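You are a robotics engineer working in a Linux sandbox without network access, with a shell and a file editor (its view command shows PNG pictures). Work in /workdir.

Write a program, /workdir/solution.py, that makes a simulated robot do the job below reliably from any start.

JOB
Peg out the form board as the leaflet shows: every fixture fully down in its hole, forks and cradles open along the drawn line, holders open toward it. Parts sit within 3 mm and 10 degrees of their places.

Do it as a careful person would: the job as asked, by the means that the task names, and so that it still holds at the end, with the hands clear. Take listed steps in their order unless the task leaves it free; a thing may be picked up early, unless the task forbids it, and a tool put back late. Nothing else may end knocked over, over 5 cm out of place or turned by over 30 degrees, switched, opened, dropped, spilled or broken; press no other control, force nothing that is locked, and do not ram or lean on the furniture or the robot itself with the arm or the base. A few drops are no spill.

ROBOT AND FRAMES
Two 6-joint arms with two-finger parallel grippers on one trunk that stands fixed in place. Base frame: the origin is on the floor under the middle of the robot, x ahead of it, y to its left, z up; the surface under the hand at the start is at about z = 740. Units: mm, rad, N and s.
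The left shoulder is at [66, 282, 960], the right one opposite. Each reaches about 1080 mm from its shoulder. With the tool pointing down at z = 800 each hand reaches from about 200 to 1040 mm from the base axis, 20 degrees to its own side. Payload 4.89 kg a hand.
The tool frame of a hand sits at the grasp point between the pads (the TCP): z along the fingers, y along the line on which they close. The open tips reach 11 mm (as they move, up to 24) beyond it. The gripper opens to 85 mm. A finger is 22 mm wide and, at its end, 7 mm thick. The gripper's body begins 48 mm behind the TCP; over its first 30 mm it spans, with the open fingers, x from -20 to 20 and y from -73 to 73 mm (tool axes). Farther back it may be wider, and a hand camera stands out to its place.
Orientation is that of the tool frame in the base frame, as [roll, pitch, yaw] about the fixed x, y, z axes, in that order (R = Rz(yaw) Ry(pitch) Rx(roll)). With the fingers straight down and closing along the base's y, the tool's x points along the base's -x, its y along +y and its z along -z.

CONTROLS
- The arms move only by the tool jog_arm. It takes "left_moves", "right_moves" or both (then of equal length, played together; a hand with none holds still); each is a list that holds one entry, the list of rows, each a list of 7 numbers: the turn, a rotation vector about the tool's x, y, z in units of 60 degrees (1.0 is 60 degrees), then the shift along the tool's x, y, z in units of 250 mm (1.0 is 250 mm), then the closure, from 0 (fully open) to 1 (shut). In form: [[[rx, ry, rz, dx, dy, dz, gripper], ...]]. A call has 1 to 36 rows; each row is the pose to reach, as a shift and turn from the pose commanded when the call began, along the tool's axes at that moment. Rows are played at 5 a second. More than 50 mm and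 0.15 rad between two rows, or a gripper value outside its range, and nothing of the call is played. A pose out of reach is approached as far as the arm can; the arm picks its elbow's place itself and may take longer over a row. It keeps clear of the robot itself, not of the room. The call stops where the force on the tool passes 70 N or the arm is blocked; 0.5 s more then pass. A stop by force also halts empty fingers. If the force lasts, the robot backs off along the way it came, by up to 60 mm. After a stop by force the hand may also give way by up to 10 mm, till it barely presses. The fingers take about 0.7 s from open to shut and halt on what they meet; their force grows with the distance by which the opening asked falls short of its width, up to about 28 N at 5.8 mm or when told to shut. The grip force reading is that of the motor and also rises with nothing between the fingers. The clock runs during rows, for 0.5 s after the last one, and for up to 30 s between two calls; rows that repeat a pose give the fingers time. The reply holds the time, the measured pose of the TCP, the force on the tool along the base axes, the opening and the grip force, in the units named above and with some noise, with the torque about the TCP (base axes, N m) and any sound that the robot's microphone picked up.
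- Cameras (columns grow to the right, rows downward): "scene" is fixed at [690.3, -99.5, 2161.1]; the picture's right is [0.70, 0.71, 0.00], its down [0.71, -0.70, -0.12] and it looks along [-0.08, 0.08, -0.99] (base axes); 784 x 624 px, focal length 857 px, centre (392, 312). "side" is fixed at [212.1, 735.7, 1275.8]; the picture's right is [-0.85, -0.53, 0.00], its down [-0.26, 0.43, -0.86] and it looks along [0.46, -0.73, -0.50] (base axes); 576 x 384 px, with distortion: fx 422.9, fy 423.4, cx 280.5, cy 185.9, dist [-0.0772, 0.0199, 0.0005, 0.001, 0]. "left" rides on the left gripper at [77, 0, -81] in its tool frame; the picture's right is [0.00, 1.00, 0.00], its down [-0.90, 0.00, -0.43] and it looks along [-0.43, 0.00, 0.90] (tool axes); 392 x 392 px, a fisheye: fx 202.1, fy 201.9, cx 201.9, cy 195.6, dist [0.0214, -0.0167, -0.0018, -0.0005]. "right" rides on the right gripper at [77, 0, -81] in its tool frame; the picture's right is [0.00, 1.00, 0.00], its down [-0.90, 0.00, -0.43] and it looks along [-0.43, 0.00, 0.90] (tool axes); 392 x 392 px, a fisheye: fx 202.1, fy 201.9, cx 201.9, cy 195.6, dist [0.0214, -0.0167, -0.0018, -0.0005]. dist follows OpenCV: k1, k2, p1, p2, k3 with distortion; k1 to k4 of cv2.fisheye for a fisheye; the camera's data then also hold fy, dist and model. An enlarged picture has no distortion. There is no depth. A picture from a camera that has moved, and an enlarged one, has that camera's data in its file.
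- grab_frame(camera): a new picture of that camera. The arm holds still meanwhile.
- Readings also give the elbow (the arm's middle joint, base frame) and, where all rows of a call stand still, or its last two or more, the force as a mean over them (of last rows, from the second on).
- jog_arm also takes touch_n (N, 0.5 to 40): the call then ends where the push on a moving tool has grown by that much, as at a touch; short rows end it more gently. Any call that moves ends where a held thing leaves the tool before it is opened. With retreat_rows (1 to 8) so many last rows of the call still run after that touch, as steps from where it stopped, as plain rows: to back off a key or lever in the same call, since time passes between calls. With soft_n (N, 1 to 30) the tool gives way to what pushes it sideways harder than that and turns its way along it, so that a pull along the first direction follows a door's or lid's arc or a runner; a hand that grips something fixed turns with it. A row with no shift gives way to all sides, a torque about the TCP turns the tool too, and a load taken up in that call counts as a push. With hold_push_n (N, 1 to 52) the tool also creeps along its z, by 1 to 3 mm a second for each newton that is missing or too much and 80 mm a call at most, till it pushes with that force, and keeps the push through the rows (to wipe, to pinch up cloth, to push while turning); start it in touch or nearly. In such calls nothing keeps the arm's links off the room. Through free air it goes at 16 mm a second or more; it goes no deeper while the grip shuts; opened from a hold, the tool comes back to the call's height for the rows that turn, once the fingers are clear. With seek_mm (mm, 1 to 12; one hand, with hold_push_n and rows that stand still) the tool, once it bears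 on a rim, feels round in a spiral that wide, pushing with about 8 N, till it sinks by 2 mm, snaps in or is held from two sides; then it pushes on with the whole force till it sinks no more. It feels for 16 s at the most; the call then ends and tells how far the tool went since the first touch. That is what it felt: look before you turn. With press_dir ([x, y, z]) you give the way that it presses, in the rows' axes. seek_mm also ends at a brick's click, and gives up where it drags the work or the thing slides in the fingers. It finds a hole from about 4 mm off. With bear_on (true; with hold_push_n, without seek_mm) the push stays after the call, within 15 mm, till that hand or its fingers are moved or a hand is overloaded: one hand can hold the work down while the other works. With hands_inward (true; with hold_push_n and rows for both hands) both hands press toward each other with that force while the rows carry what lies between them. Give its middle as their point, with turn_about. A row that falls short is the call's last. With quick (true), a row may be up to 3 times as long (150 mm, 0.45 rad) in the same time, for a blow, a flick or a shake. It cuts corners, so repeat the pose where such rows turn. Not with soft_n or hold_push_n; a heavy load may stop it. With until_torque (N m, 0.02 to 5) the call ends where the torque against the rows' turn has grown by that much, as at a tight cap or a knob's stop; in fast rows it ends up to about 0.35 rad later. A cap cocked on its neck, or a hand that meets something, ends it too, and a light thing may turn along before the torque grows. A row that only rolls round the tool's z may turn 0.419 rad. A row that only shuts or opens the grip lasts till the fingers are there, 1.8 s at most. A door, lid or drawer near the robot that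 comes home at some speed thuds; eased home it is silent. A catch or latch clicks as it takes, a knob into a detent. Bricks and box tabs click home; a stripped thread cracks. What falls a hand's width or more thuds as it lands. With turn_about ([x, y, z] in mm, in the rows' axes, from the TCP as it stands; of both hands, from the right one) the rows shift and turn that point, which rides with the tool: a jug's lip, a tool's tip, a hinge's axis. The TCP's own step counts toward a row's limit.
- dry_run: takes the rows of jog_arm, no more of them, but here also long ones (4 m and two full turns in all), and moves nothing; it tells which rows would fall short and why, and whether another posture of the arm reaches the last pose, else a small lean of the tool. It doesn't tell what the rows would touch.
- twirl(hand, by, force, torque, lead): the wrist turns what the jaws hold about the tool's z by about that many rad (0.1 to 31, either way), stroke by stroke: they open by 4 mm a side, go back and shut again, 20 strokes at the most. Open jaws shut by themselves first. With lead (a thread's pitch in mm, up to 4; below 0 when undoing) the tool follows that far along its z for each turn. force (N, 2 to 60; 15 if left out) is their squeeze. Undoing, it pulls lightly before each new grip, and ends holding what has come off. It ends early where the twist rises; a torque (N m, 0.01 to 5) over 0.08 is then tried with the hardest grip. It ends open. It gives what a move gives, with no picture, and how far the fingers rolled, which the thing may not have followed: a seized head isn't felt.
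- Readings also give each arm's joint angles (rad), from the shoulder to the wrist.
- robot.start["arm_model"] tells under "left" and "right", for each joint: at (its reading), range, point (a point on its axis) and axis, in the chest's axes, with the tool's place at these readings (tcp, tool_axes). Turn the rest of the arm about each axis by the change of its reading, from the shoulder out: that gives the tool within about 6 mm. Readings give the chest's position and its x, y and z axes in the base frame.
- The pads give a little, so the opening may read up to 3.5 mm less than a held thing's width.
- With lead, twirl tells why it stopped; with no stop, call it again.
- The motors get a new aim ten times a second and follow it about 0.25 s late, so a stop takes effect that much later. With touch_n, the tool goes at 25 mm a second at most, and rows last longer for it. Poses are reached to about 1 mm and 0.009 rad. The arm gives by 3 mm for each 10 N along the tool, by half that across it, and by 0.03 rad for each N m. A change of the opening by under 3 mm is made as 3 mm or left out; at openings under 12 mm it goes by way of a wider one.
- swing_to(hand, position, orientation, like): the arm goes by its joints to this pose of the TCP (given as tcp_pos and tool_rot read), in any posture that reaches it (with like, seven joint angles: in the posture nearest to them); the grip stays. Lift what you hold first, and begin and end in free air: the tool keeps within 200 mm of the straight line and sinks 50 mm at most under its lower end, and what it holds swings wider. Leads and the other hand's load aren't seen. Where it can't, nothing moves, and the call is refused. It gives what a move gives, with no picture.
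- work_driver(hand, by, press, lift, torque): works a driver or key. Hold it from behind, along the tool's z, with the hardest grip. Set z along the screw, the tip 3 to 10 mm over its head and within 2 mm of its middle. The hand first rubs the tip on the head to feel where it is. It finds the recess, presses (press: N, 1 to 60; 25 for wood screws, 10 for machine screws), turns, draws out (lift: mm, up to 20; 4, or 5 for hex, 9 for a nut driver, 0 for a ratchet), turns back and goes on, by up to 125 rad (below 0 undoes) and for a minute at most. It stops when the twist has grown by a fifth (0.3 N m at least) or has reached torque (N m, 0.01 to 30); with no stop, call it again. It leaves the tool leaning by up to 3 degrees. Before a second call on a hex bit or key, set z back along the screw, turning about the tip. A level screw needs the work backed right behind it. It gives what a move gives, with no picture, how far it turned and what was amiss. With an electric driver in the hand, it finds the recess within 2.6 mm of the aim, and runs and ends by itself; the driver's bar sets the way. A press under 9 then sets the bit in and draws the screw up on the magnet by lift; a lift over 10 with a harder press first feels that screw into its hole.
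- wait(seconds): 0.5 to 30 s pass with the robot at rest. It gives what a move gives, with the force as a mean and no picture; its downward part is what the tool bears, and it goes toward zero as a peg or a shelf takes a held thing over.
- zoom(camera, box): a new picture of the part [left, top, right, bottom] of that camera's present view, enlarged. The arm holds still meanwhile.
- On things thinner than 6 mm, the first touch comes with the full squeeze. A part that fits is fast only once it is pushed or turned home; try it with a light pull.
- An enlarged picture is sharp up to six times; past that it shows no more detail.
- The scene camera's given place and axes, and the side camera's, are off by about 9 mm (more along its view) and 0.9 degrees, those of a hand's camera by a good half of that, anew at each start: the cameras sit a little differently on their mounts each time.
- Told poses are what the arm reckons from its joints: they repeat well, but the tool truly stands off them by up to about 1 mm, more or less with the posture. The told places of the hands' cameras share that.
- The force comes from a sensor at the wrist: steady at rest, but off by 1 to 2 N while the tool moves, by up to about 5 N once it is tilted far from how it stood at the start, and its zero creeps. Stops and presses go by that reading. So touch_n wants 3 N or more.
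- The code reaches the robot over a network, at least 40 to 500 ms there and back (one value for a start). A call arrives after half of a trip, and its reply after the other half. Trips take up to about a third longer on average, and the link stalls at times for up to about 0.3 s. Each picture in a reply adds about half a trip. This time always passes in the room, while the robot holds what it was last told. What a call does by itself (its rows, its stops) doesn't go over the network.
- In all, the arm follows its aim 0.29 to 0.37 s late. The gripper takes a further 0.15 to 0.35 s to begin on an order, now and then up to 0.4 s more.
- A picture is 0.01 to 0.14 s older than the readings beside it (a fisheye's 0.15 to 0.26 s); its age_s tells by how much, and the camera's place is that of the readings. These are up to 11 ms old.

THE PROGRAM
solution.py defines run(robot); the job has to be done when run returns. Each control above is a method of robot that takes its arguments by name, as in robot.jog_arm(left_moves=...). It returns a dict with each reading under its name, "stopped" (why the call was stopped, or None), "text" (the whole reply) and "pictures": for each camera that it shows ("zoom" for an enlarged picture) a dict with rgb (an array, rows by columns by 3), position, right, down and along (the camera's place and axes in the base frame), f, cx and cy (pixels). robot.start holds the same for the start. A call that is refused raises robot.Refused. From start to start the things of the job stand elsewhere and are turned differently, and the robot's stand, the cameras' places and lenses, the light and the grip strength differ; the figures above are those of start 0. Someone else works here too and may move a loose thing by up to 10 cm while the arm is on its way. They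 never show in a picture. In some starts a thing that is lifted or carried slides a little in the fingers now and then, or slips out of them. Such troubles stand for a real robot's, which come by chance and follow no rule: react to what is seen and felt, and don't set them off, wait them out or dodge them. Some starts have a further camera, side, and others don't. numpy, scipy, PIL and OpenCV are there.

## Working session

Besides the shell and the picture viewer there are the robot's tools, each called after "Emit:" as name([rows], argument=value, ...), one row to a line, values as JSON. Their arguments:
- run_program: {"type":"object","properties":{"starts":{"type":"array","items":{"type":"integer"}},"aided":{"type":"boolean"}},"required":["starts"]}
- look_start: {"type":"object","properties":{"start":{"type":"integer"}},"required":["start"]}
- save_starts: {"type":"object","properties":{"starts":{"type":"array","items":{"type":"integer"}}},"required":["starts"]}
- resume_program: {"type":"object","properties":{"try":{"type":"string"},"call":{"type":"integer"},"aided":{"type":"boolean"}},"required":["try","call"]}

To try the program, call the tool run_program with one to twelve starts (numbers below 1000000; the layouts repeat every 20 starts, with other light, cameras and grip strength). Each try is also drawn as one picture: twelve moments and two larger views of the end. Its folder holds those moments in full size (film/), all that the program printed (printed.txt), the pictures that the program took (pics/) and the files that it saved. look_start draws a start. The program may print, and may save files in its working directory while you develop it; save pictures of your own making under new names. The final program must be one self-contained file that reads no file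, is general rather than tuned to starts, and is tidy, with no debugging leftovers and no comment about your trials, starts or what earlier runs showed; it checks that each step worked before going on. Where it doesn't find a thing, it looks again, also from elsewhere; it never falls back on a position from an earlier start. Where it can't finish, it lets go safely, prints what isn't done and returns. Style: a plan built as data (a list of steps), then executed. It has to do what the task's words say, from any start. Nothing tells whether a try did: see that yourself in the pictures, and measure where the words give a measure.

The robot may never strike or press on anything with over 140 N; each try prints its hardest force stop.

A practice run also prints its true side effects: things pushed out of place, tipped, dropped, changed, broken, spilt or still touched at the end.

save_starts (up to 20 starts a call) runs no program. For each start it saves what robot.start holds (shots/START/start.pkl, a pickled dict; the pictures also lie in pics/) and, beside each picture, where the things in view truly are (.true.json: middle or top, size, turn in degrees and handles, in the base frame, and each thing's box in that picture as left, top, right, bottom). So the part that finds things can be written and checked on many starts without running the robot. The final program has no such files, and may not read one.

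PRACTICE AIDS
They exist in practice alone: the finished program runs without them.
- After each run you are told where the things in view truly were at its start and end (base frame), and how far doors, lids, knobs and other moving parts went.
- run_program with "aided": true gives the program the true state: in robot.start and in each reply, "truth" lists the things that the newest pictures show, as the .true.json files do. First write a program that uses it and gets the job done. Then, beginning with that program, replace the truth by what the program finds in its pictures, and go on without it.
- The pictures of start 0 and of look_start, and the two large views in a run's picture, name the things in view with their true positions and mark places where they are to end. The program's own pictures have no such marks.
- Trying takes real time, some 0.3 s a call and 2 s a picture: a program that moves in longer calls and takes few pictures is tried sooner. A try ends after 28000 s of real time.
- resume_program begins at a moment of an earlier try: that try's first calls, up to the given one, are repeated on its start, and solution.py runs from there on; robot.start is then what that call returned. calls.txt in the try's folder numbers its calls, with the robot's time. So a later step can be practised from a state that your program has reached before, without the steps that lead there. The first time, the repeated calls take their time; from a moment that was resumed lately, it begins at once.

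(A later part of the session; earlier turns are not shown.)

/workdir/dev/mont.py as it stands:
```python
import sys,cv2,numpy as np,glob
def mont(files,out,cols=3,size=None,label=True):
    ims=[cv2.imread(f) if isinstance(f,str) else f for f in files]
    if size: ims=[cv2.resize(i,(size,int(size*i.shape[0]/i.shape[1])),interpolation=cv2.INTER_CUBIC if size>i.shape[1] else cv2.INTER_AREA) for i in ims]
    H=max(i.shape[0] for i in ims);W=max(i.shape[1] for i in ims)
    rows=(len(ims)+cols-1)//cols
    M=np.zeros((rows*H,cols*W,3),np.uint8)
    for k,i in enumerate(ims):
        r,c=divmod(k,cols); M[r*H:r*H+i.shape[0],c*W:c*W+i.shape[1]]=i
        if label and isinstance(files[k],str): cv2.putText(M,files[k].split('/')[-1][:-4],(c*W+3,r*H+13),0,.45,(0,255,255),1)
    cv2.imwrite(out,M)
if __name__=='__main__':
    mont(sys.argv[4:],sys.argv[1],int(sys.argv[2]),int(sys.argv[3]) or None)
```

Emit:
run_program(starts=[1,2,3,4,5,6,7], aided=true)

```text
start 1: the program ran to its end; ended at 9 s after 6 calls; force stops 0; side effects: none; picture: runs/004_start1/film.png
truly, at the start (base frame, mm): form board middle [655.0, -20.0, 749.0], turned -90.0 degrees; plug holder middle [491.0, 324.0, 750.0], turned 102.0 degrees; plug holder middle [810.0, 294.0, 750.0], turned -130.0 degrees; plug holder middle [769.0, 185.0, 751.0], turned 144.0 degrees; switch holder middle [589.0, 184.0, 751.0], turned 168.0 degrees; switch holder middle [656.0, 393.0, 751.0], turned 75.0 degrees; switch holder middle [739.0, 275.0, 770.0], turned 180.0 degrees; ferrite cradle middle [571.0, 275.0, 768.0], turned -90.0 degrees; ferrite cradle middle [627.0, 225.0, 768.0], turned 0.0 degrees; corner post middle [672.0, -233.0, 766.0], turned 130.0 degrees; corner post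 middle [610.0, -231.0, 766.0], turned -91.0 degrees; corner post middle [612.0, -397.0, 766.0], turned -77.0 degrees; corner post middle [760.0, -216.0, 757.0], turned 165.0 degrees; routing fork middle [683.0, -365.0, 777.0], turned -90.0 degrees; routing fork middle [739.0, -315.0, 777.0], turned 0.0 degrees; routing fork middle [571.0, -315.0, 777.0], turned -90.0 degrees
truly, at the end (base frame, mm): form board middle [655.0, -20.0, 749.0], turned -90.0 degrees; plug holder middle [491.0, 324.0, 750.0], turned 102.0 degrees; plug holder middle [810.0, 294.0, 750.0], turned -130.0 degrees; plug holder middle [769.0, 185.0, 751.0], turned 144.0 degrees; switch holder middle [589.0, 184.0, 751.0], turned 168.0 degrees; switch holder middle [656.0, 393.0, 751.0], turned 75.0 degrees; switch holder middle [739.0, 275.0, 770.0], turned 180.0 degrees; ferrite cradle middle [571.0, 275.0, 768.0], turned -90.0 degrees; ferrite cradle middle [627.0, 225.0, 768.0], turned 0.0 degrees; corner post middle [672.0, -233.0, 766.0], turned 130.0 degrees; corner post middle [610.0, -231.0, 766.0], turned -91.0 degrees; corner post middle [612.0, -397.0, 766.0], turned -77.0 degrees; corner post middle [760.0, -216.0, 757.0], turned 165.0 degrees; routing fork middle [683.0, -365.0, 777.0], turned -90.0 degrees; routing fork middle [739.0, -315.0, 777.0], turned 0.0 degrees; routing fork middle [571.0, -315.0, 777.0], turned -90.0 degrees
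go right [ 480. -400. 1050.] n 5 err [-0.4  0.3 -0.1] [-0.02 -0.11  0.03] None t 1.9 real 1.0 F [0.6, 0.2, 0.0] w 85.3 []
go left [ 640.    0. 1020.] n 7 err [ 0.2 -0.5  0.3] [0.29 0.13 0.04] None t 4.3 real 1.1 F [1.4, 0.1, 0.4] w 85.3 []
zoom real 0.9 5.08 times; it has an f, cx and cy of its own {'position': array([ 5.352e+02, -9.000e-01,  1.061e+03]), 'right': array([-0.001 ,  1.    ,  0.0041]), 'down': array([ 0.6352, -0.0026,  0.7723]), 'along': array([ 0.7724,  0.0034, -0.6352]), 'f': 1027.1, 'cx': 576.6, 'cy': 296.8, 'age_s': 0.214, 'rgb': (392, 392, 3)}
zoom real 1.1 1.29 times; it has an f, cx and cy of its own {'position': array([ 5.3520e+02, -1.0000e+00,  1.0609e+03]), 'right': array([-9.e-04,  1.e+00,  4.e-03]), 'down': array([ 0.6354, -0.0026,  0.7721]), 'along': array([ 0.7722,  0.0032, -0.6354]), 'f': 260.5, 'cx': 221.2, 'cy': 125.3, 'age_s': 0.234, 'rgb': (392, 392, 3)}
go left [ 480.  400. 1050.] n 11 err [-0.6  0.7 -3. ] [-0.61 -0.4  -0.09] None t 8.5 real 1.5 F [0.8, -0.8, -0.6] w 85.3 []

start 2: the program ran to its end; ended at 7 s after 6 calls; force stops 0; side effects: none; picture: runs/004_start2/film.png
truly, at the start (base frame, mm): form board middle [655.0, -20.0, 749.0], turned -90.0 degrees; plug holder middle [536.0, 207.0, 761.0], turned -128.0 degrees; plug holder middle [688.0, 413.0, 751.0], turned 95.0 degrees; plug holder middle [685.0, 226.0, 770.0], turned -90.0 degrees; switch holder middle [579.0, 183.0, 757.0], turned -3.0 degrees; switch holder middle [778.0, 401.0, 751.0], turned -111.0 degrees; switch holder middle [741.0, 276.0, 770.0], turned -180.0 degrees; ferrite cradle middle [573.0, 275.0, 768.0], turned -90.0 degrees; ferrite cradle middle [729.0, 184.0, 754.0], turned 175.0 degrees; corner post middle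 [498.0, -360.0, 750.0], turned -89.0 degrees; corner post middle [774.0, -233.0, 766.0], turned 8.0 degrees; corner post middle [627.0, -315.0, 776.0], turned -90.0 degrees; corner post middle [575.0, -397.0, 766.0], turned -61.0 degrees; routing fork middle [683.0, -365.0, 777.0], turned -90.0 degrees; routing fork middle [739.0, -315.0, 777.0], turned 0.0 degrees; routing fork middle [571.0, -315.0, 777.0], turned -90.0 degrees
truly, at the end (base frame, mm): form board middle [655.0, -20.0, 749.0], turned -90.0 degrees; plug holder middle [536.0, 207.0, 761.0], turned -128.0 degrees; plug holder middle [688.0, 413.0, 751.0], turned 95.0 degrees; plug holder middle [685.0, 226.0, 770.0], turned -90.0 degrees; switch holder middle [579.0, 183.0, 757.0], turned -3.0 degrees; switch holder middle [778.0, 401.0, 751.0], turned -111.0 degrees; switch holder middle [741.0, 276.0, 770.0], turned -180.0 degrees; ferrite cradle middle [573.0, 275.0, 768.0], turned -90.0 degrees; ferrite cradle middle [729.0, 184.0, 754.0], turned 175.0 degrees; corner post middle [498.0, -360.0, 750.0], turned -89.0 degrees; corner post middle [774.0, -233.0, 766.0], turned 8.0 degrees; corner post middle [627.0, -315.0, 776.0], turned -90.0 degrees; corner post middle [575.0, -397.0, 766.0], turned -61.0 degrees; routing fork middle [683.0, -365.0, 777.0], turned -90.0 degrees; routing fork middle [739.0, -315.0, 777.0], turned 0.0 degrees; routing fork middle [571.0, -315.0, 777.0], turned -90.0 degrees
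go right [ 480. -400. 1050.] n 5 err [-0.5  0.2  0.2] [ 0.21 -0.17 -0.03] None t 1.8 real 1.1 F [0.1, 0.0, 1.0] w 85.2 []
go left [ 640.    0. 1020.] n 6 err [-0.4  0.2 -0.3] [0.08 0.42 0.13] None t 3.8 real 1.0 F [0.4, -0.1, 0.5] w 85.2 []
zoom real 1.1 5.09 times; it has an f, cx and cy of its own {'position': array([ 5.3510e+02, -2.0000e-01,  1.0614e+03]), 'right': array([-2.3e-03,  1.0e+00,  7.0e-04]), 'down': array([0.6397, 0.0009, 0.7687]), 'along': array([ 0.7687,  0.0023, -0.6396]), 'f': 1028.8, 'cx': 576.9, 'cy': 290.7, 'age_s': 0.257, 'rgb': (392, 392, 3)}
zoom real 1.1 1.28 times; it has an f, cx and cy of its own {'position': array([ 535. ,    0. , 1061.5]), 'right': array([-0.002,  1.   ,  0.   ]), 'down': array([0.6391, 0.0013, 0.7691]), 'along': array([ 0.7691,  0.0016, -0.639 ]), 'f': 259.5, 'cx': 221.2, 'cy': 123.3, 'age_s': 0.261, 'rgb': (392, 392, 3)}
go left [ 480.  400. 1050.] n 11 err [ 0.6  0.3 -1.4] [-0.21 -0.4  -0.21] None t 7.1 real 1.3 F [0.1, 0.3, 0.2] w 85.2 []

start 3: the program ran to its end; ended at 8 s after 6 calls; force stops 0; side effects: none; picture: runs/004_start3/film.png
truly, at the start (base frame, mm): form board middle [605.0, -70.0, 749.0], turned -90.0 degrees; plug holder middle [676.0, 308.0, 761.0], turned -44.0 degrees; plug holder middle [487.0, 149.0, 761.0], turned -167.0 degrees; plug holder middle [635.0, 162.0, 770.0], turned -94.0 degrees; switch holder middle [555.0, 308.0, 761.0], turned -49.0 degrees; switch holder middle [494.0, 309.0, 761.0], turned 86.0 degrees; switch holder middle [571.0, 333.0, 751.0], turned -25.0 degrees; ferrite cradle middle [527.0, 219.0, 768.0], turned -94.0 degrees; ferrite cradle middle [580.0, 166.0, 768.0], turned -4.0 degrees; corner post middle [514.0, -453.0, 750.0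], turned -76.0 degrees; corner post middle [584.0, -448.0, 766.0], turned -85.0 degrees; corner post middle [623.0, -448.0, 766.0], turned -112.0 degrees; corner post middle [485.0, -336.0, 766.0], turned -96.0 degrees; routing fork middle [633.0, -415.0, 777.0], turned -90.0 degrees; routing fork middle [689.0, -365.0, 777.0], turned 0.0 degrees; routing fork middle [521.0, -365.0, 777.0], turned -90.0 degrees
truly, at the end (base frame, mm): form board middle [605.0, -70.0, 749.0], turned -90.0 degrees; plug holder middle [676.0, 308.0, 761.0], turned -44.0 degrees; plug holder middle [487.0, 149.0, 761.0], turned -167.0 degrees; plug holder middle [635.0, 162.0, 770.0], turned -94.0 degrees; switch holder middle [555.0, 308.0, 761.0], turned -49.0 degrees; switch holder middle [494.0, 309.0, 761.0], turned 86.0 degrees; switch holder middle [571.0, 333.0, 751.0], turned -25.0 degrees; ferrite cradle middle [527.0, 219.0, 768.0], turned -94.0 degrees; ferrite cradle middle [580.0, 166.0, 768.0], turned -4.0 degrees; corner post middle [514.0, -453.0, 750.0], turned -76.0 degrees; corner post middle [584.0, -448.0, 766.0], turned -85.0 degrees; corner post middle [623.0, -448.0, 766.0], turned -112.0 degrees; corner post middle [485.0, -336.0, 766.0], turned -96.0 degrees; routing fork middle [633.0, -415.0, 777.0], turned -90.0 degrees; routing fork middle [689.0, -365.0, 777.0], turned 0.0 degrees; routing fork middle [521.0, -365.0, 777.0], turned -90.0 degrees
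go right [ 480. -400. 1050.] n 4 err [-0.3 -0.4 -0.5] [0.21 0.   0.03] None t 1.6 real 0.7 F [0.5, 0.2, -0.1] w 85.1 []
go left [ 590.  -50. 1020.] n 5 err [-0.8 -0.2  0.2] [ 0.29  0.08 -0.19] None t 3.5 real 0.9 F [-0.1, 0.3, 1.6] w 85.1 []
zoom real 0.9 5.08 times; it has an f, cx and cy of its own {'position': array([ 484.6,  -49.6, 1060.5]), 'right': array([ 0.0031,  1.    , -0.0013]), 'down': array([ 0.6375, -0.0009,  0.7705]), 'along': array([ 0.7705, -0.0033, -0.6375]), 'f': 1027.1, 'cx': 576.6, 'cy': 296.8, 'age_s': 0.232, 'rgb': (392, 392, 3)}
zoom real 1.0 1.29 times; it has an f, cx and cy of its own {'position': array([ 484.7,  -50.1, 1060.7]), 'right': array([ 0.0027,  1.    , -0.0032]), 'down': array([0.6371, 0.0008, 0.7708]), 'along': array([ 0.7708, -0.0041, -0.6371]), 'f': 260.5, 'cx': 221.2, 'cy': 125.3, 'age_s': 0.244, 'rgb': (392, 392, 3)}
go left [ 480.  400. 1050.] n 12 err [-1.1  0.4 -3.4] [-0.72 -0.29 -0.04] None t 7.4 real 1.5 F [0.1, -0.1, 0.4] w 85.1 []

start 4: the program ran to its end; ended at 9 s after 6 calls; force stops 0; side effects: none; picture: runs/004_start4/film.png
truly, at the start (base frame, mm): form board middle [655.0, 30.0, 749.0], turned -90.0 degrees; plug holder middle [621.0, 455.0, 751.0], turned -113.0 degrees; plug holder middle [695.0, 442.0, 750.0], turned 11.0 degrees; plug holder middle [738.0, 241.0, 761.0], turned 72.0 degrees; switch holder middle [536.0, 266.0, 761.0], turned 176.0 degrees; switch holder middle [827.0, 400.0, 754.0], turned -77.0 degrees; switch holder middle [739.0, 325.0, 770.0], turned -180.0 degrees; ferrite cradle middle [502.0, 337.0, 750.0], turned -104.0 degrees; ferrite cradle middle [627.0, 375.0, 768.0], turned 175.0 degrees; corner post middle [577.0, -210.0, 775.0], turned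 -91.0 degrees; corner post middle [684.0, -348.0, 766.0], turned -103.0 degrees; corner post middle [632.0, -262.0, 775.0], turned -91.0 degrees; corner post middle [689.0, -213.0, 775.0], turned -1.0 degrees; routing fork middle [687.0, -313.0, 777.0], turned -91.0 degrees; routing fork middle [744.0, -264.0, 777.0], turned -1.0 degrees; routing fork middle [576.0, -260.0, 777.0], turned -91.0 degrees
truly, at the end (base frame, mm): form board middle [655.0, 30.0, 749.0], turned -90.0 degrees; plug holder middle [621.0, 455.0, 751.0], turned -113.0 degrees; plug holder middle [695.0, 442.0, 750.0], turned 11.0 degrees; plug holder middle [738.0, 241.0, 761.0], turned 72.0 degrees; switch holder middle [536.0, 266.0, 761.0], turned 176.0 degrees; switch holder middle [827.0, 400.0, 754.0], turned -77.0 degrees; switch holder middle [739.0, 325.0, 770.0], turned -180.0 degrees; ferrite cradle middle [502.0, 337.0, 750.0], turned -104.0 degrees; ferrite cradle middle [627.0, 375.0, 768.0], turned 175.0 degrees; corner post middle [577.0, -210.0, 775.0], turned -91.0 degrees; corner post middle [684.0, -348.0, 766.0], turned -103.0 degrees; corner post middle [632.0, -262.0, 775.0], turned -91.0 degrees; corner post middle [689.0, -213.0, 775.0], turned -1.0 degrees; routing fork middle [687.0, -313.0, 777.0], turned -91.0 degrees; routing fork middle [744.0, -264.0, 777.0], turned -1.0 degrees; routing fork middle [576.0, -260.0, 777.0], turned -91.0 degrees
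go right [ 480. -400. 1050.] n 7 err [-0.7 -0.1 -0.3] [ 0.32 -0.17  0.02] None t 2.2 real 1.1 F [-0.5, 0.9, -0.5] w 85.1 []
go left [ 640.   50. 1020.] n 7 err [0.2 0.  0. ] [ 0.34  0.08 -0.1 ] None t 4.6 real 1.1 F [0.0, -1.2, 0.7] w 85.1 []
zoom real 1.1 5.08 times; it has an f, cx and cy of its own {'position': array([ 535. ,   49.9, 1060.9]), 'right': array([1.3e-03, 1.0e+00, 7.0e-04]), 'down': array([ 0.637 , -0.0014,  0.7708]), 'along': array([ 7.708e-01, -6.000e-04, -6.370e-01]), 'f': 1027.1, 'cx': 576.6, 'cy': 296.8, 'age_s': 0.209, 'rgb': (392, 392, 3)}
zoom real 1.1 1.29 times; it has an f, cx and cy of its own {'position': array([ 535.1,   50. , 1061. ]), 'right': array([1.5e-03, 1.0e+00, 2.0e-04]), 'down': array([ 0.6368, -0.0011,  0.771 ]), 'along': array([ 0.771 , -0.0011, -0.6368]), 'f': 260.5, 'cx': 221.2, 'cy': 125.3, 'age_s': 0.224, 'rgb': (392, 392, 3)}
go left [ 480.  400. 1050.] n 10 err [-0.9  0.1 -1.6] [-0.26 -0.12  0.38] None t 8.5 real 1.8 F [0.9, -0.3, 0.5] w 85.1 []

start 5: the program ran to its end; ended at 9 s after 6 calls; force stops 0; side effects: none; picture: runs/004_start5/film.png
truly, at the start (base frame, mm): form board middle [755.0, 80.0, 749.0], turned -90.0 degrees; plug holder middle [671.0, 425.0, 770.0], turned -90.0 degrees; plug holder middle [805.0, 493.0, 750.0], turned -152.0 degrees; plug holder middle [783.0, 325.0, 770.0], turned -90.0 degrees; switch holder middle [769.0, 281.0, 754.0], turned -111.0 degrees; switch holder middle [762.0, 494.0, 751.0], turned 73.0 degrees; switch holder middle [874.0, 301.0, 761.0], turned -12.0 degrees; ferrite cradle middle [584.0, 364.0, 753.0], turned 28.0 degrees; ferrite cradle middle [914.0, 364.0, 750.0], turned -115.0 degrees; corner post middle [851.0, -299.0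, 766.0], turned 91.0 degrees; corner post middle [671.0, -265.0, 775.0], turned 0.0 degrees; corner post middle [727.0, -215.0, 775.0], turned -90.0 degrees; corner post middle [783.0, -165.0, 775.0], turned 0.0 degrees; routing fork middle [783.0, -265.0, 777.0], turned -90.0 degrees; routing fork middle [839.0, -215.0, 777.0], turned 0.0 degrees; routing fork middle [671.0, -215.0, 777.0], turned -90.0 degrees
truly, at the end (base frame, mm): form board middle [755.0, 80.0, 749.0], turned -90.0 degrees; plug holder middle [671.0, 425.0, 770.0], turned -90.0 degrees; plug holder middle [805.0, 493.0, 750.0], turned -152.0 degrees; plug holder middle [783.0, 325.0, 770.0], turned -90.0 degrees; switch holder middle [769.0, 281.0, 754.0], turned -111.0 degrees; switch holder middle [762.0, 494.0, 751.0], turned 73.0 degrees; switch holder middle [874.0, 301.0, 761.0], turned -12.0 degrees; ferrite cradle middle [584.0, 364.0, 753.0], turned 28.0 degrees; ferrite cradle middle [914.0, 364.0, 750.0], turned -115.0 degrees; corner post middle [851.0, -299.0, 766.0], turned 91.0 degrees; corner post middle [671.0, -265.0, 775.0], turned 0.0 degrees; corner post middle [727.0, -215.0, 775.0], turned -90.0 degrees; corner post middle [783.0, -165.0, 775.0], turned 0.0 degrees; routing fork middle [783.0, -265.0, 777.0], turned -90.0 degrees; routing fork middle [839.0, -215.0, 777.0], turned 0.0 degrees; routing fork middle [671.0, -215.0, 777.0], turned -90.0 degrees
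go right [ 480. -400. 1050.] n 7 err [-0.7  0.4 -0.2] [ 0.21 -0.17  0.03] None t 2.2 real 1.1 F [-0.1, -0.2, 0.4] w 85.1 []
go left [ 740.  100. 1020.] n 9 err [-0.6 -0.2  0.5] [-0.08 -0.04  0.05] None t 5.1 real 1.2 F [1.6, 1.2, -1.8] w 85.1 []
zoom real 1.5 5.09 times; it has an f, cx and cy of its own {'position': array([ 634.5,  100.2, 1061.5]), 'right': array([ 0.0018,  1.    , -0.0019]), 'down': array([6.357e-01, 4.000e-04, 7.720e-01]), 'along': array([ 0.772 , -0.0026, -0.6357]), 'f': 1028.8, 'cx': 571.7, 'cy': 302.2, 'age_s': 0.229, 'rgb': (392, 392, 3)}
zoom real 1.2 1.29 times; it has an f, cx and cy of its own {'position': array([ 634.5,  100.4, 1061.5]), 'right': array([ 0.0017,  1.    , -0.0022]), 'down': array([6.356e-01, 6.000e-04, 7.721e-01]), 'along': array([ 0.7721, -0.0027, -0.6356]), 'f': 261.3, 'cx': 221.2, 'cy': 127.4, 'age_s': 0.219, 'rgb': (392, 392, 3)}
go left [ 480.  400. 1050.] n 10 err [0.9 0.6 0.1] [-0.09  0.11 -0.32] None t 8.8 real 1.2 F [1.1, -0.1, -0.5] w 85.1 []

start 6: the program ran to its end; ended at 9 s after 6 calls; force stops 0; side effects: none; picture: runs/004_start6/film.png
truly, at the start (base frame, mm): form board middle [755.0, 30.0, 749.0], turned -90.0 degrees; plug holder middle [732.0, 452.0, 751.0], turned 62.0 degrees; plug holder middle [727.0, 325.0, 770.0], turned 0.0 degrees; plug holder middle [783.0, 275.0, 770.0], turned -90.0 degrees; switch holder middle [692.0, 234.0, 756.0], turned 111.0 degrees; switch holder middle [763.0, 456.0, 751.0], turned -112.0 degrees; switch holder middle [917.0, 395.0, 754.0], turned 104.0 degrees; ferrite cradle middle [912.0, 294.0, 753.0], turned 28.0 degrees; ferrite cradle middle [604.0, 354.0, 753.0], turned -168.0 degrees; corner post middle [671.0, -215.0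, 775.0], turned -90.0 degrees; corner post middle [671.0, -315.0, 775.0], turned 0.0 degrees; corner post middle [727.0, -265.0, 775.0], turned -90.0 degrees; corner post middle [855.0, -181.0, 766.0], turned 6.0 degrees; routing fork middle [783.0, -315.0, 777.0], turned -90.0 degrees; routing fork middle [839.0, -265.0, 777.0], turned 0.0 degrees; routing fork middle [671.0, -265.0, 777.0], turned -90.0 degrees
truly, at the end (base frame, mm): form board middle [755.0, 30.0, 749.0], turned -90.0 degrees; plug holder middle [732.0, 452.0, 751.0], turned 62.0 degrees; plug holder middle [727.0, 325.0, 770.0], turned 0.0 degrees; plug holder middle [783.0, 275.0, 770.0], turned -90.0 degrees; switch holder middle [692.0, 234.0, 756.0], turned 111.0 degrees; switch holder middle [763.0, 456.0, 751.0], turned -112.0 degrees; switch holder middle [917.0, 395.0, 754.0], turned 104.0 degrees; ferrite cradle middle [912.0, 294.0, 753.0], turned 28.0 degrees; ferrite cradle middle [604.0, 354.0, 753.0], turned -168.0 degrees; corner post middle [671.0, -215.0, 775.0], turned -90.0 degrees; corner post middle [671.0, -315.0, 775.0], turned 0.0 degrees; corner post middle [727.0, -265.0, 775.0], turned -90.0 degrees; corner post middle [855.0, -181.0, 766.0], turned 6.0 degrees; routing fork middle [783.0, -315.0, 777.0], turned -90.0 degrees; routing fork middle [839.0, -265.0, 777.0], turned 0.0 degrees; routing fork middle [671.0, -265.0, 777.0], turned -90.0 degrees
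go right [ 480. -400. 1050.] n 7 err [-0.4  0.3  0.1] [ 0.09 -0.23  0.02] None t 2.2 real 1.0 F [-0.2, -0.2, -0.5] w 85.2 []
go left [ 740.   50. 1020.] n 8 err [0.4 0.2 0.2] [0.19 0.08 0.29] None t 4.7 real 1.2 F [-0.4, 1.3, 0.2] w 85.2 []
zoom real 0.9 5.06 times; it has an f, cx and cy of its own {'position': array([ 635.7,   49.3, 1061. ]), 'right': array([-0.0034,  1.    ,  0.0032]), 'down': array([ 6.364e-01, -4.000e-04,  7.714e-01]), 'along': array([ 0.7714,  0.0047, -0.6364]), 'f': 1021.9, 'cx': 581.0, 'cy': 301.8, 'age_s': 0.22, 'rgb': (392, 392, 3)}
zoom real 1.0 1.29 times; it has an f, cx and cy of its own {'position': array([ 635.7,   49.3, 1061.1]), 'right': array([-0.0035,  1.    ,  0.0026]), 'down': array([6.360e-01, 1.000e-04, 7.717e-01]), 'along': array([ 0.7717,  0.0044, -0.636 ]), 'f': 261.0, 'cx': 223.6, 'cy': 127.1, 'age_s': 0.206, 'rgb': (392, 392, 3)}
go left [ 480.  400. 1050.] n 11 err [ 1.5  1.2 -1.9] [-0.21 -0.29 -0.26] None t 8.3 real 1.5 F [0.1, -0.3, -1.2] w 85.2 []

start 7: the program ran to its end; ended at 8 s after 6 calls; force stops 0; side effects: none; picture: runs/004_start7/film.png
truly, at the start (base frame, mm): form board middle [705.0, 30.0, 749.0], turned -90.0 degrees; plug holder middle [638.0, 464.0, 751.0], turned -71.0 degrees; plug holder middle [824.0, 333.0, 761.0], turned 44.0 degrees; plug holder middle [733.0, 275.0, 770.0], turned -90.0 degrees; switch holder middle [621.0, 275.0, 770.0], turned -180.0 degrees; switch holder middle [807.0, 232.0, 756.0], turned 91.0 degrees; switch holder middle [793.0, 462.0, 754.0], turned 171.0 degrees; ferrite cradle middle [621.0, 325.0, 768.0], turned -90.0 degrees; ferrite cradle middle [677.0, 275.0, 768.0], turned 0.0 degrees; corner post middle [644.0, -166.0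, 757.0], turned 96.0 degrees; corner post middle [621.0, -315.0, 776.0], turned 0.0 degrees; corner post middle [677.0, -265.0, 776.0], turned -90.0 degrees; corner post middle [769.0, -166.0, 757.0], turned -84.0 degrees; routing fork middle [733.0, -315.0, 777.0], turned -90.0 degrees; routing fork middle [789.0, -265.0, 777.0], turned 0.0 degrees; routing fork middle [621.0, -265.0, 777.0], turned -90.0 degrees
truly, at the end (base frame, mm): form board middle [705.0, 30.0, 749.0], turned -90.0 degrees; plug holder middle [638.0, 464.0, 751.0], turned -71.0 degrees; plug holder middle [824.0, 333.0, 761.0], turned 44.0 degrees; plug holder middle [733.0, 275.0, 770.0], turned -90.0 degrees; switch holder middle [621.0, 275.0, 770.0], turned -180.0 degrees; switch holder middle [807.0, 232.0, 756.0], turned 91.0 degrees; switch holder middle [793.0, 462.0, 754.0], turned 171.0 degrees; ferrite cradle middle [621.0, 325.0, 768.0], turned -90.0 degrees; ferrite cradle middle [677.0, 275.0, 768.0], turned 0.0 degrees; corner post middle [644.0, -166.0, 757.0], turned 96.0 degrees; corner post middle [621.0, -315.0, 776.0], turned 0.0 degrees; corner post middle [677.0, -265.0, 776.0], turned -90.0 degrees; corner post middle [769.0, -166.0, 757.0], turned -84.0 degrees; routing fork middle [733.0, -315.0, 777.0], turned -90.0 degrees; routing fork middle [789.0, -265.0, 777.0], turned 0.0 degrees; routing fork middle [621.0, -265.0, 777.0], turned -90.0 degrees
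go right [ 480. -400. 1050.] n 7 err [-0.5  0.3  0. ] [ 0.21 -0.17 -0.02] None t 2.2 real 1.0 F [0.2, 0.1, 0.2] w 85.2 []
go left [ 690.   50. 1020.] n 7 err [-0.3 -0.2  0. ] [ 0.03  0.19 -0.02] None t 4.5 real 1.1 F [-0.3, -0.6, -0.9] w 85.2 []
zoom real 1.1 5.08 times; it has an f, cx and cy of its own {'position': array([ 585.4,   49.4, 1061.4]), 'right': array([-8.e-04,  1.e+00,  6.e-04]), 'down': array([6.383e-01, 1.000e-04, 7.699e-01]), 'along': array([ 0.7699,  0.0011, -0.6383]), 'f': 1027.1, 'cx': 576.6, 'cy': 296.8, 'age_s': 0.225, 'rgb': (392, 392, 3)}
zoom real 1.2 1.29 times; it has an f, cx and cy of its own {'position': array([ 585.4,   49.6, 1061.5]), 'right': array([-4.e-04,  1.e+00, -3.e-04]), 'down': array([6.381e-01, 6.000e-04, 7.700e-01]), 'along': array([ 7.700e-01,  1.000e-04, -6.381e-01]), 'f': 260.5, 'cx': 221.2, 'cy': 125.3, 'age_s': 0.21, 'rgb': (392, 392, 3)}
go left [ 480.  400. 1050.] n 11 err [-0.3 -0.2 -1.4] [-0.21 -0.29 -0.21] None t 8.0 real 1.4 F [-0.2, 0.2, 0.0] w 85.2 []
```

```bash
cd /workdir/; python3 dev/mont.py /tmp/a.png 4 0 runs/004_start*/pics/003_zoom.png; python3 - <<'E'
import cv2,numpy as np,glob,json,pickle
# leaflet's top-view panel in the remaining saved starts, rectified from the side camera is too coarse: use scene
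import sys; sys.path.insert(0,'/workdir/dev')
from mont import mont
mont([f'/workdir/shots/{i}/pics/000_scene.png' for i in range(12,20)],'/tmp/b.png',3,600)
E
```

```text
(no output)
```

View /tmp/a.png

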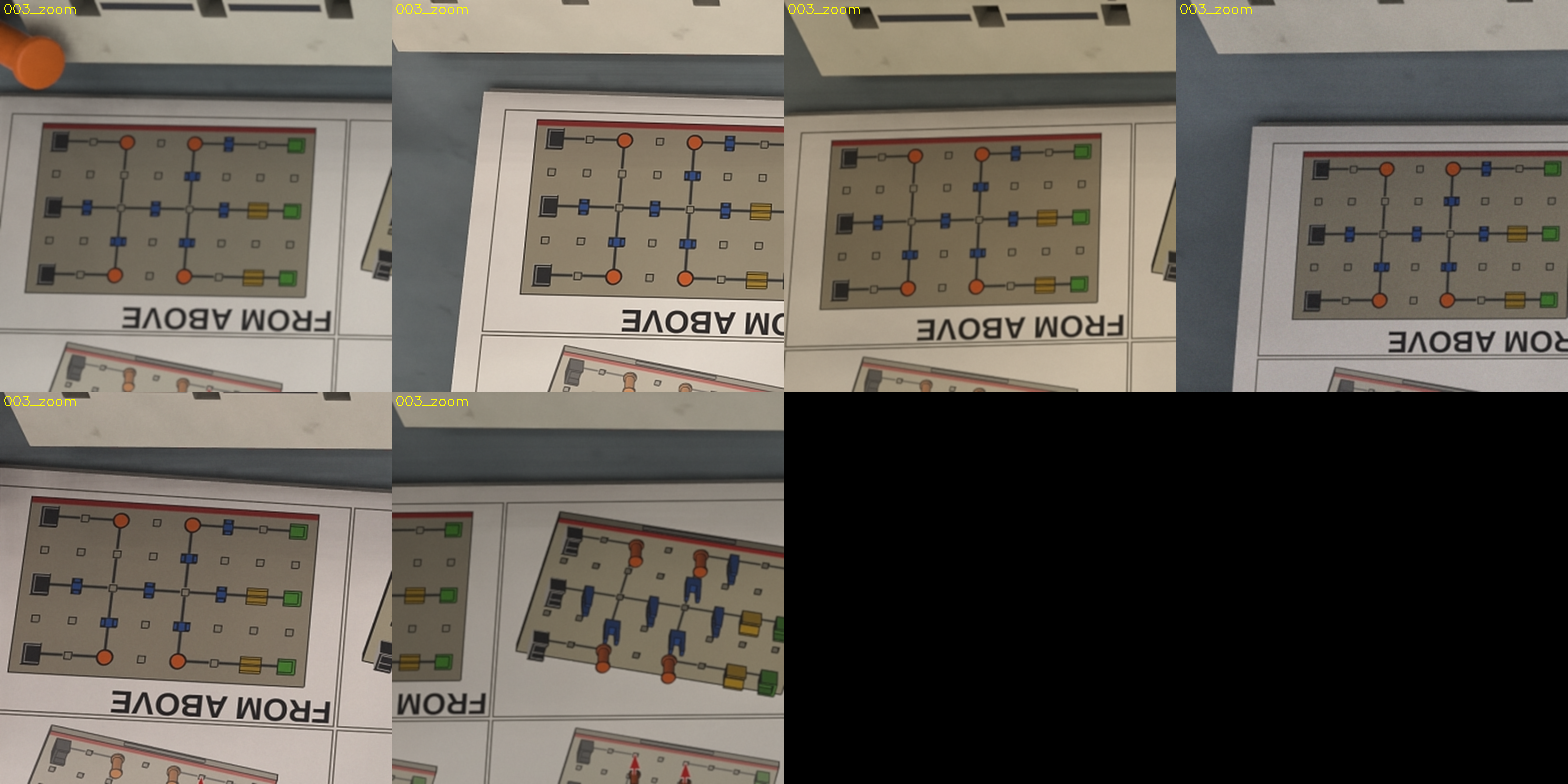

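View /tmp/b.png

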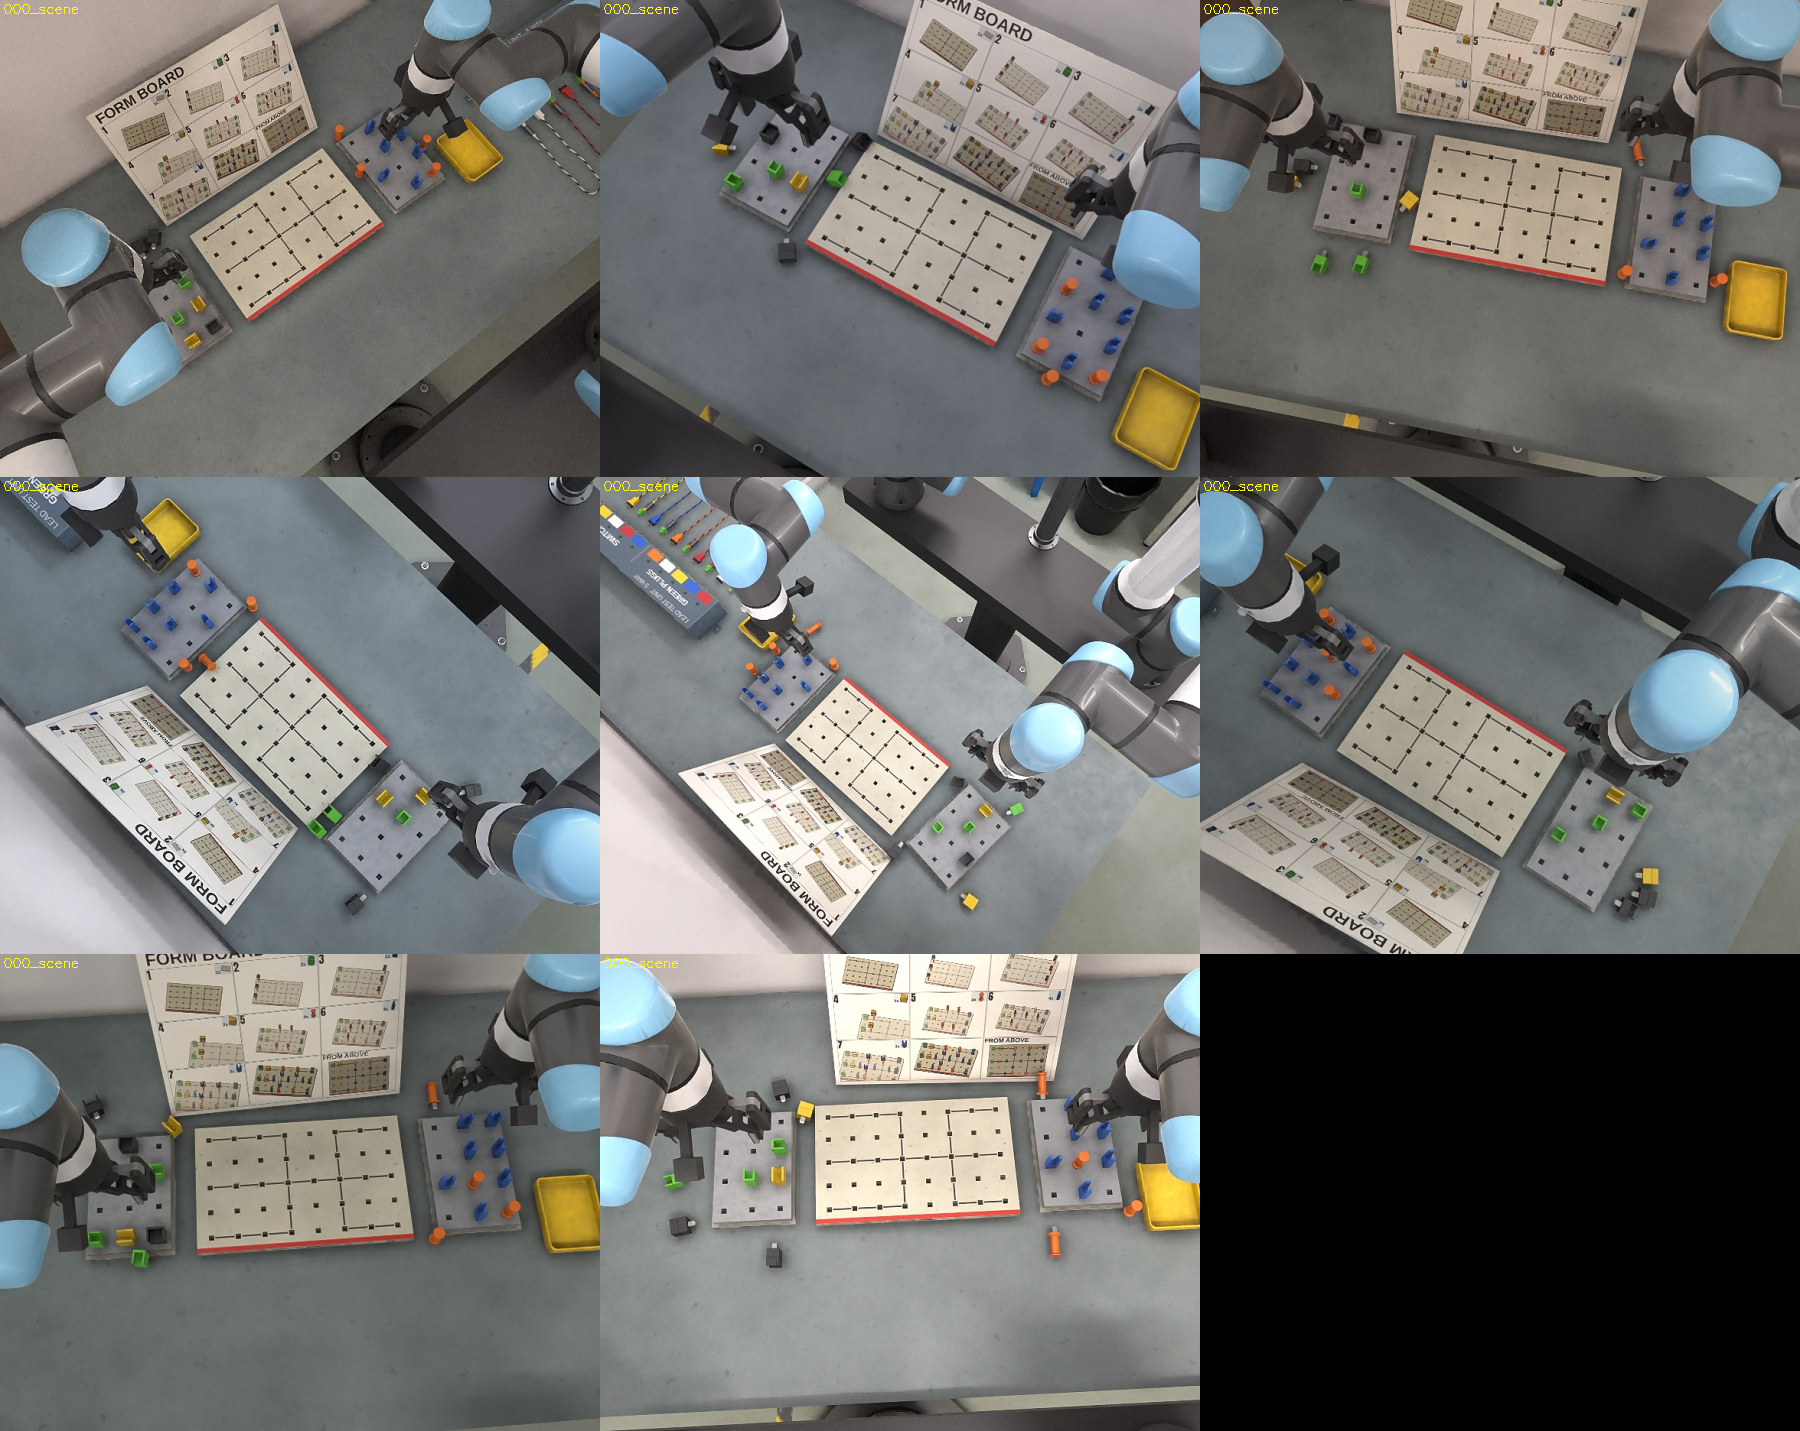

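```bash
cd /workdir/dev; cat > x_base.py <<'E'
import numpy as np, time, pickle
from scipy.spatial.transform import Rotation as Rot
DOWN=np.diag([-1.,1,-1])
def Rz(a): return Rot.from_euler('z',a,degrees=True).as_matrix()
def Ry(a): return Rot.from_euler('y',a,degrees=True).as_matrix()
def Rx(a): return Rot.from_euler('x',a,degrees=True).as_matrix()
LOG=open('log.txt','w')
def log(*a): print(*a,file=LOG,flush=True)
class B:
    def __init__(s,robot):
        s.r=robot; s.last=robot.start; s.g={'left':0.,'right':0.}; s.pics=[]
        s.cmd={h:s.pose(h) for h in ('left','right')}
    def pose(s,h):
        return np.array(s.last[h+'_tcp_pos'],float),Rot.from_euler('xyz',s.last[h+'_tool_rot']).as_matrix()
    def rep(s,h,tag):
        p,R=s.cmd[h]; q,Q=s.pose(h)
        log(tag,h,p.round(1),'err',(q-p).round(2),np.degrees(Rot.from_matrix(Q@R.T).as_rotvec()).round(2),s.last['stopped'],'t',s.last['time'],'F',s.last[h+'_wrist_force'],'w',s.last[h+'_gripper_width'],s.last[h+'_grip_force'])
    def go(s,h,p=None,R=None,g=None,step=40,hold=0,**kw):
        p0,R0=s.cmd[h]
        p=p0 if p is None else np.array(p,float); R=R0 if R is None else R
        if g is not None: s.g[h]=g
        d=R0.T@(p-p0); w=Rot.from_matrix(R0.T@R).as_rotvec()
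        n=int(max(1,np.ceil(np.linalg.norm(d)/step),np.ceil(np.linalg.norm(w)/0.14)))
        rows=[[*(w*k/n/(np.pi/3)),*(d*k/n/250),s.g[h]] for k in list(range(1,n+1))+[n]*hold]
        rows=[[float(x) for x in r] for r in rows]
        s.last=s.r.jog_arm(**{h+'_moves':[rows]},**kw)
        s.cmd[h]=(p,R); s.rep(h,'go')
        if s.last['stopped'] or kw: log('   TEXT',[l for l in s.last['text'].split('\n') if not l.startswith(('left_','right_','chest','time'))])
        return s.last
    def wait(s,h):
        s.last=s.r.wait(seconds=.5); s.rep(h,'wait')
    def look(s,h,pt,half,tag=''):
        p,R=s.pose(h)
        c=p+R@[77,0,-81]; A=R@np.array([[0,1,0],[-.902,0,-.4315],[-.4315,0,.902]]).T
        v=A.T@(np.array(pt)-c); r=np.hypot(v[0],v[1]); th=np.arctan2(r,v[2])
        u=201.9+202*th*v[0]/max(r,1e-6); w=195.6+202*th*v[1]/max(r,1e-6)
        u=np.clip(u,half,392-half); w=np.clip(w,half,392-half)
        z=s.r.zoom(camera=h,box=[int(u-half),int(w-half),int(u+half),int(w+half)])
        d=dict(z['pictures']['zoom']); d.update(hand=h,tag=tag,tool=s.pose(h),keys=list(z),other=s.pose('left' if h=='right' else 'right'),w=s.last[h+'_gripper_width'])
        s.pics.append(d)
        return z
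    def save(s): pickle.dump(s.pics,open('pics.pkl','wb'))
E
cat x_base.py > ../solution.py; cat >> ../solution.py <<'E'
def run(robot):
    b=B(robot)
    c=np.array([655,-20,758.])
    b.go('right',[450,-450,1000],DOWN)
    p=np.array([640,100,830.])
    b.go('left',p,DOWN); b.wait('left'); b.wait('left')
    for d in [(0,0,0),(0,0,0),(.3,0,0),(.6,0,0),(.9,0,0),(1.2,0,0),(1.5,0,0),(2,0,0),(1.5,0,0),(1,0,0),(0.5,0,0),(0,0,0),(0,.5,0),(0,1,0),(0,1.5,0),(0,2,0),(0,1,0),(0,0,0),(0,0,-5),(0,0,-10),(0,0,-15),(0,0,-20),(0,0,-25),(0,0,-30),(0,0,0),(0,0,-30),(0,0,0)]:
        b.go('left',p+d,DOWN)
    b.wait('left')
    def campose(h,target,dist,yaw,tilt,side=0):
        R=Rz(yaw)@DOWN@Ry(tilt)@Rx(side)
        ax=R@[-.4315,0,.902]; ax=R@Rot.from_euler('y',10,degrees=True).apply([-.4315,0,.902])
        cam=np.array(target)-dist*ax
        b.go(h,cam-R@[77,0,-81],R,hold=1)
    for h,o,sg in (('left','right',1),('right','left',-1)):
        b.go(o,[450,-450*sg,1000],DOWN)
        for yaw,tilt,side in [(0,15,0),(0,-15,0),(0,15,25),(0,15,-25),(70,5,0),(-70,5,0),(0,0,0)]:
            campose(h,c+[-10,30*sg,0],270,yaw,tilt,side)
            b.look(h,c+[-10,30*sg,0],80,'cal')
    # geometry
    for h,o,sg,things in (('right','left',-1,[(553,-233,766),(498,-367,750),(571,-315,777),(683,-365,777)]),('left','right',1,[(537,292,761),(569,401,750),(686,386,754),(809,214,753),(627,225,768),(571,225,770)])):
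        b.go(o,[450,-450*sg,1000],DOWN)
        for t in things:
            for yaw,tilt,side in [(0,15,0),(0,-25,0),(0,10,35),(0,10,-35)]:
                campose(h,t,220,yaw,tilt,side)
                b.look(h,t,33,'geo%s'%(t,))
    # the right gripper seen by the left camera
    b.go('left',[520,330,960],DOWN)
    b.go('right',[520,-20,900],Rz(0)@DOWN)
    b.go('left',[520,200,860],Rz(-90)@DOWN@Ry(-50))
    for yaw in (0,90):
        b.go('right',[520,-60,900],Rz(yaw)@DOWN,hold=2)
        for g in (0,.6):
            b.go('right',g=g,hold=4)
            b.look('left',[520,-60,930],55,'grip%d_%s'%(yaw,g))
        b.look('left',[520,-60,1020],100,'wrist%d'%yaw)
    b.save()
E
```

```text
(no output)
```

Emit:
run_program(starts=[0])

```text
start 0: the program ran to its end; ended at 208 s after 159 calls; force stops 0; side effects: none; picture: runs/005_start0/film.png
truly, at the start (base frame, mm): form board middle [655.0, -20.0, 749.0], turned -90.0 degrees; plug holder middle [537.0, 292.0, 761.0], turned -8.0 degrees; plug holder middle [569.0, 401.0, 750.0], turned -167.0 degrees; plug holder middle [683.0, 225.0, 770.0], turned -90.0 degrees; switch holder middle [571.0, 225.0, 770.0], turned -180.0 degrees; switch holder middle [686.0, 386.0, 754.0], turned -1.0 degrees; switch holder middle [739.0, 275.0, 770.0], turned 180.0 degrees; ferrite cradle middle [809.0, 214.0, 753.0], turned 23.0 degrees; ferrite cradle middle [627.0, 225.0, 768.0], turned 0.0 degrees; corner post middle [553.0, -233.0, 766.0], turned 155.0 degrees; corner post middle [498.0, -367.0, 750.0], turned -87.0 degrees; corner post middle [558.0, -414.0, 750.0], turned -87.0 degrees; corner post middle [717.0, -232.0, 766.0], turned -119.0 degrees; routing fork middle [683.0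, -365.0, 777.0], turned -90.0 degrees; routing fork middle [739.0, -315.0, 777.0], turned 0.0 degrees; routing fork middle [571.0, -315.0, 777.0], turned -90.0 degrees
truly, at the end (base frame, mm): form board middle [655.0, -20.0, 749.0], turned -90.0 degrees; plug holder middle [537.0, 292.0, 761.0], turned -8.0 degrees; plug holder middle [569.0, 401.0, 750.0], turned -167.0 degrees; plug holder middle [683.0, 225.0, 770.0], turned -90.0 degrees; switch holder middle [571.0, 225.0, 770.0], turned -180.0 degrees; switch holder middle [686.0, 386.0, 754.0], turned -1.0 degrees; switch holder middle [739.0, 275.0, 770.0], turned 180.0 degrees; ferrite cradle middle [809.0, 214.0, 753.0], turned 23.0 degrees; ferrite cradle middle [627.0, 225.0, 768.0], turned 0.0 degrees; corner post middle [553.0, -233.0, 766.0], turned 155.0 degrees; corner post middle [498.0, -367.0, 750.0], turned -87.0 degrees; corner post middle [558.0, -414.0, 750.0], turned -87.0 degrees; corner post middle [717.0, -232.0, 766.0], turned -119.0 degrees; routing fork middle [683.0, -365.0, 777.0], turned -90.0 degrees; routing fork middle [739.0, -315.0, 777.0], turned 0.0 degrees; routing fork middle [571.0, -315.0, 777.0], turned -90.0 degrees
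```

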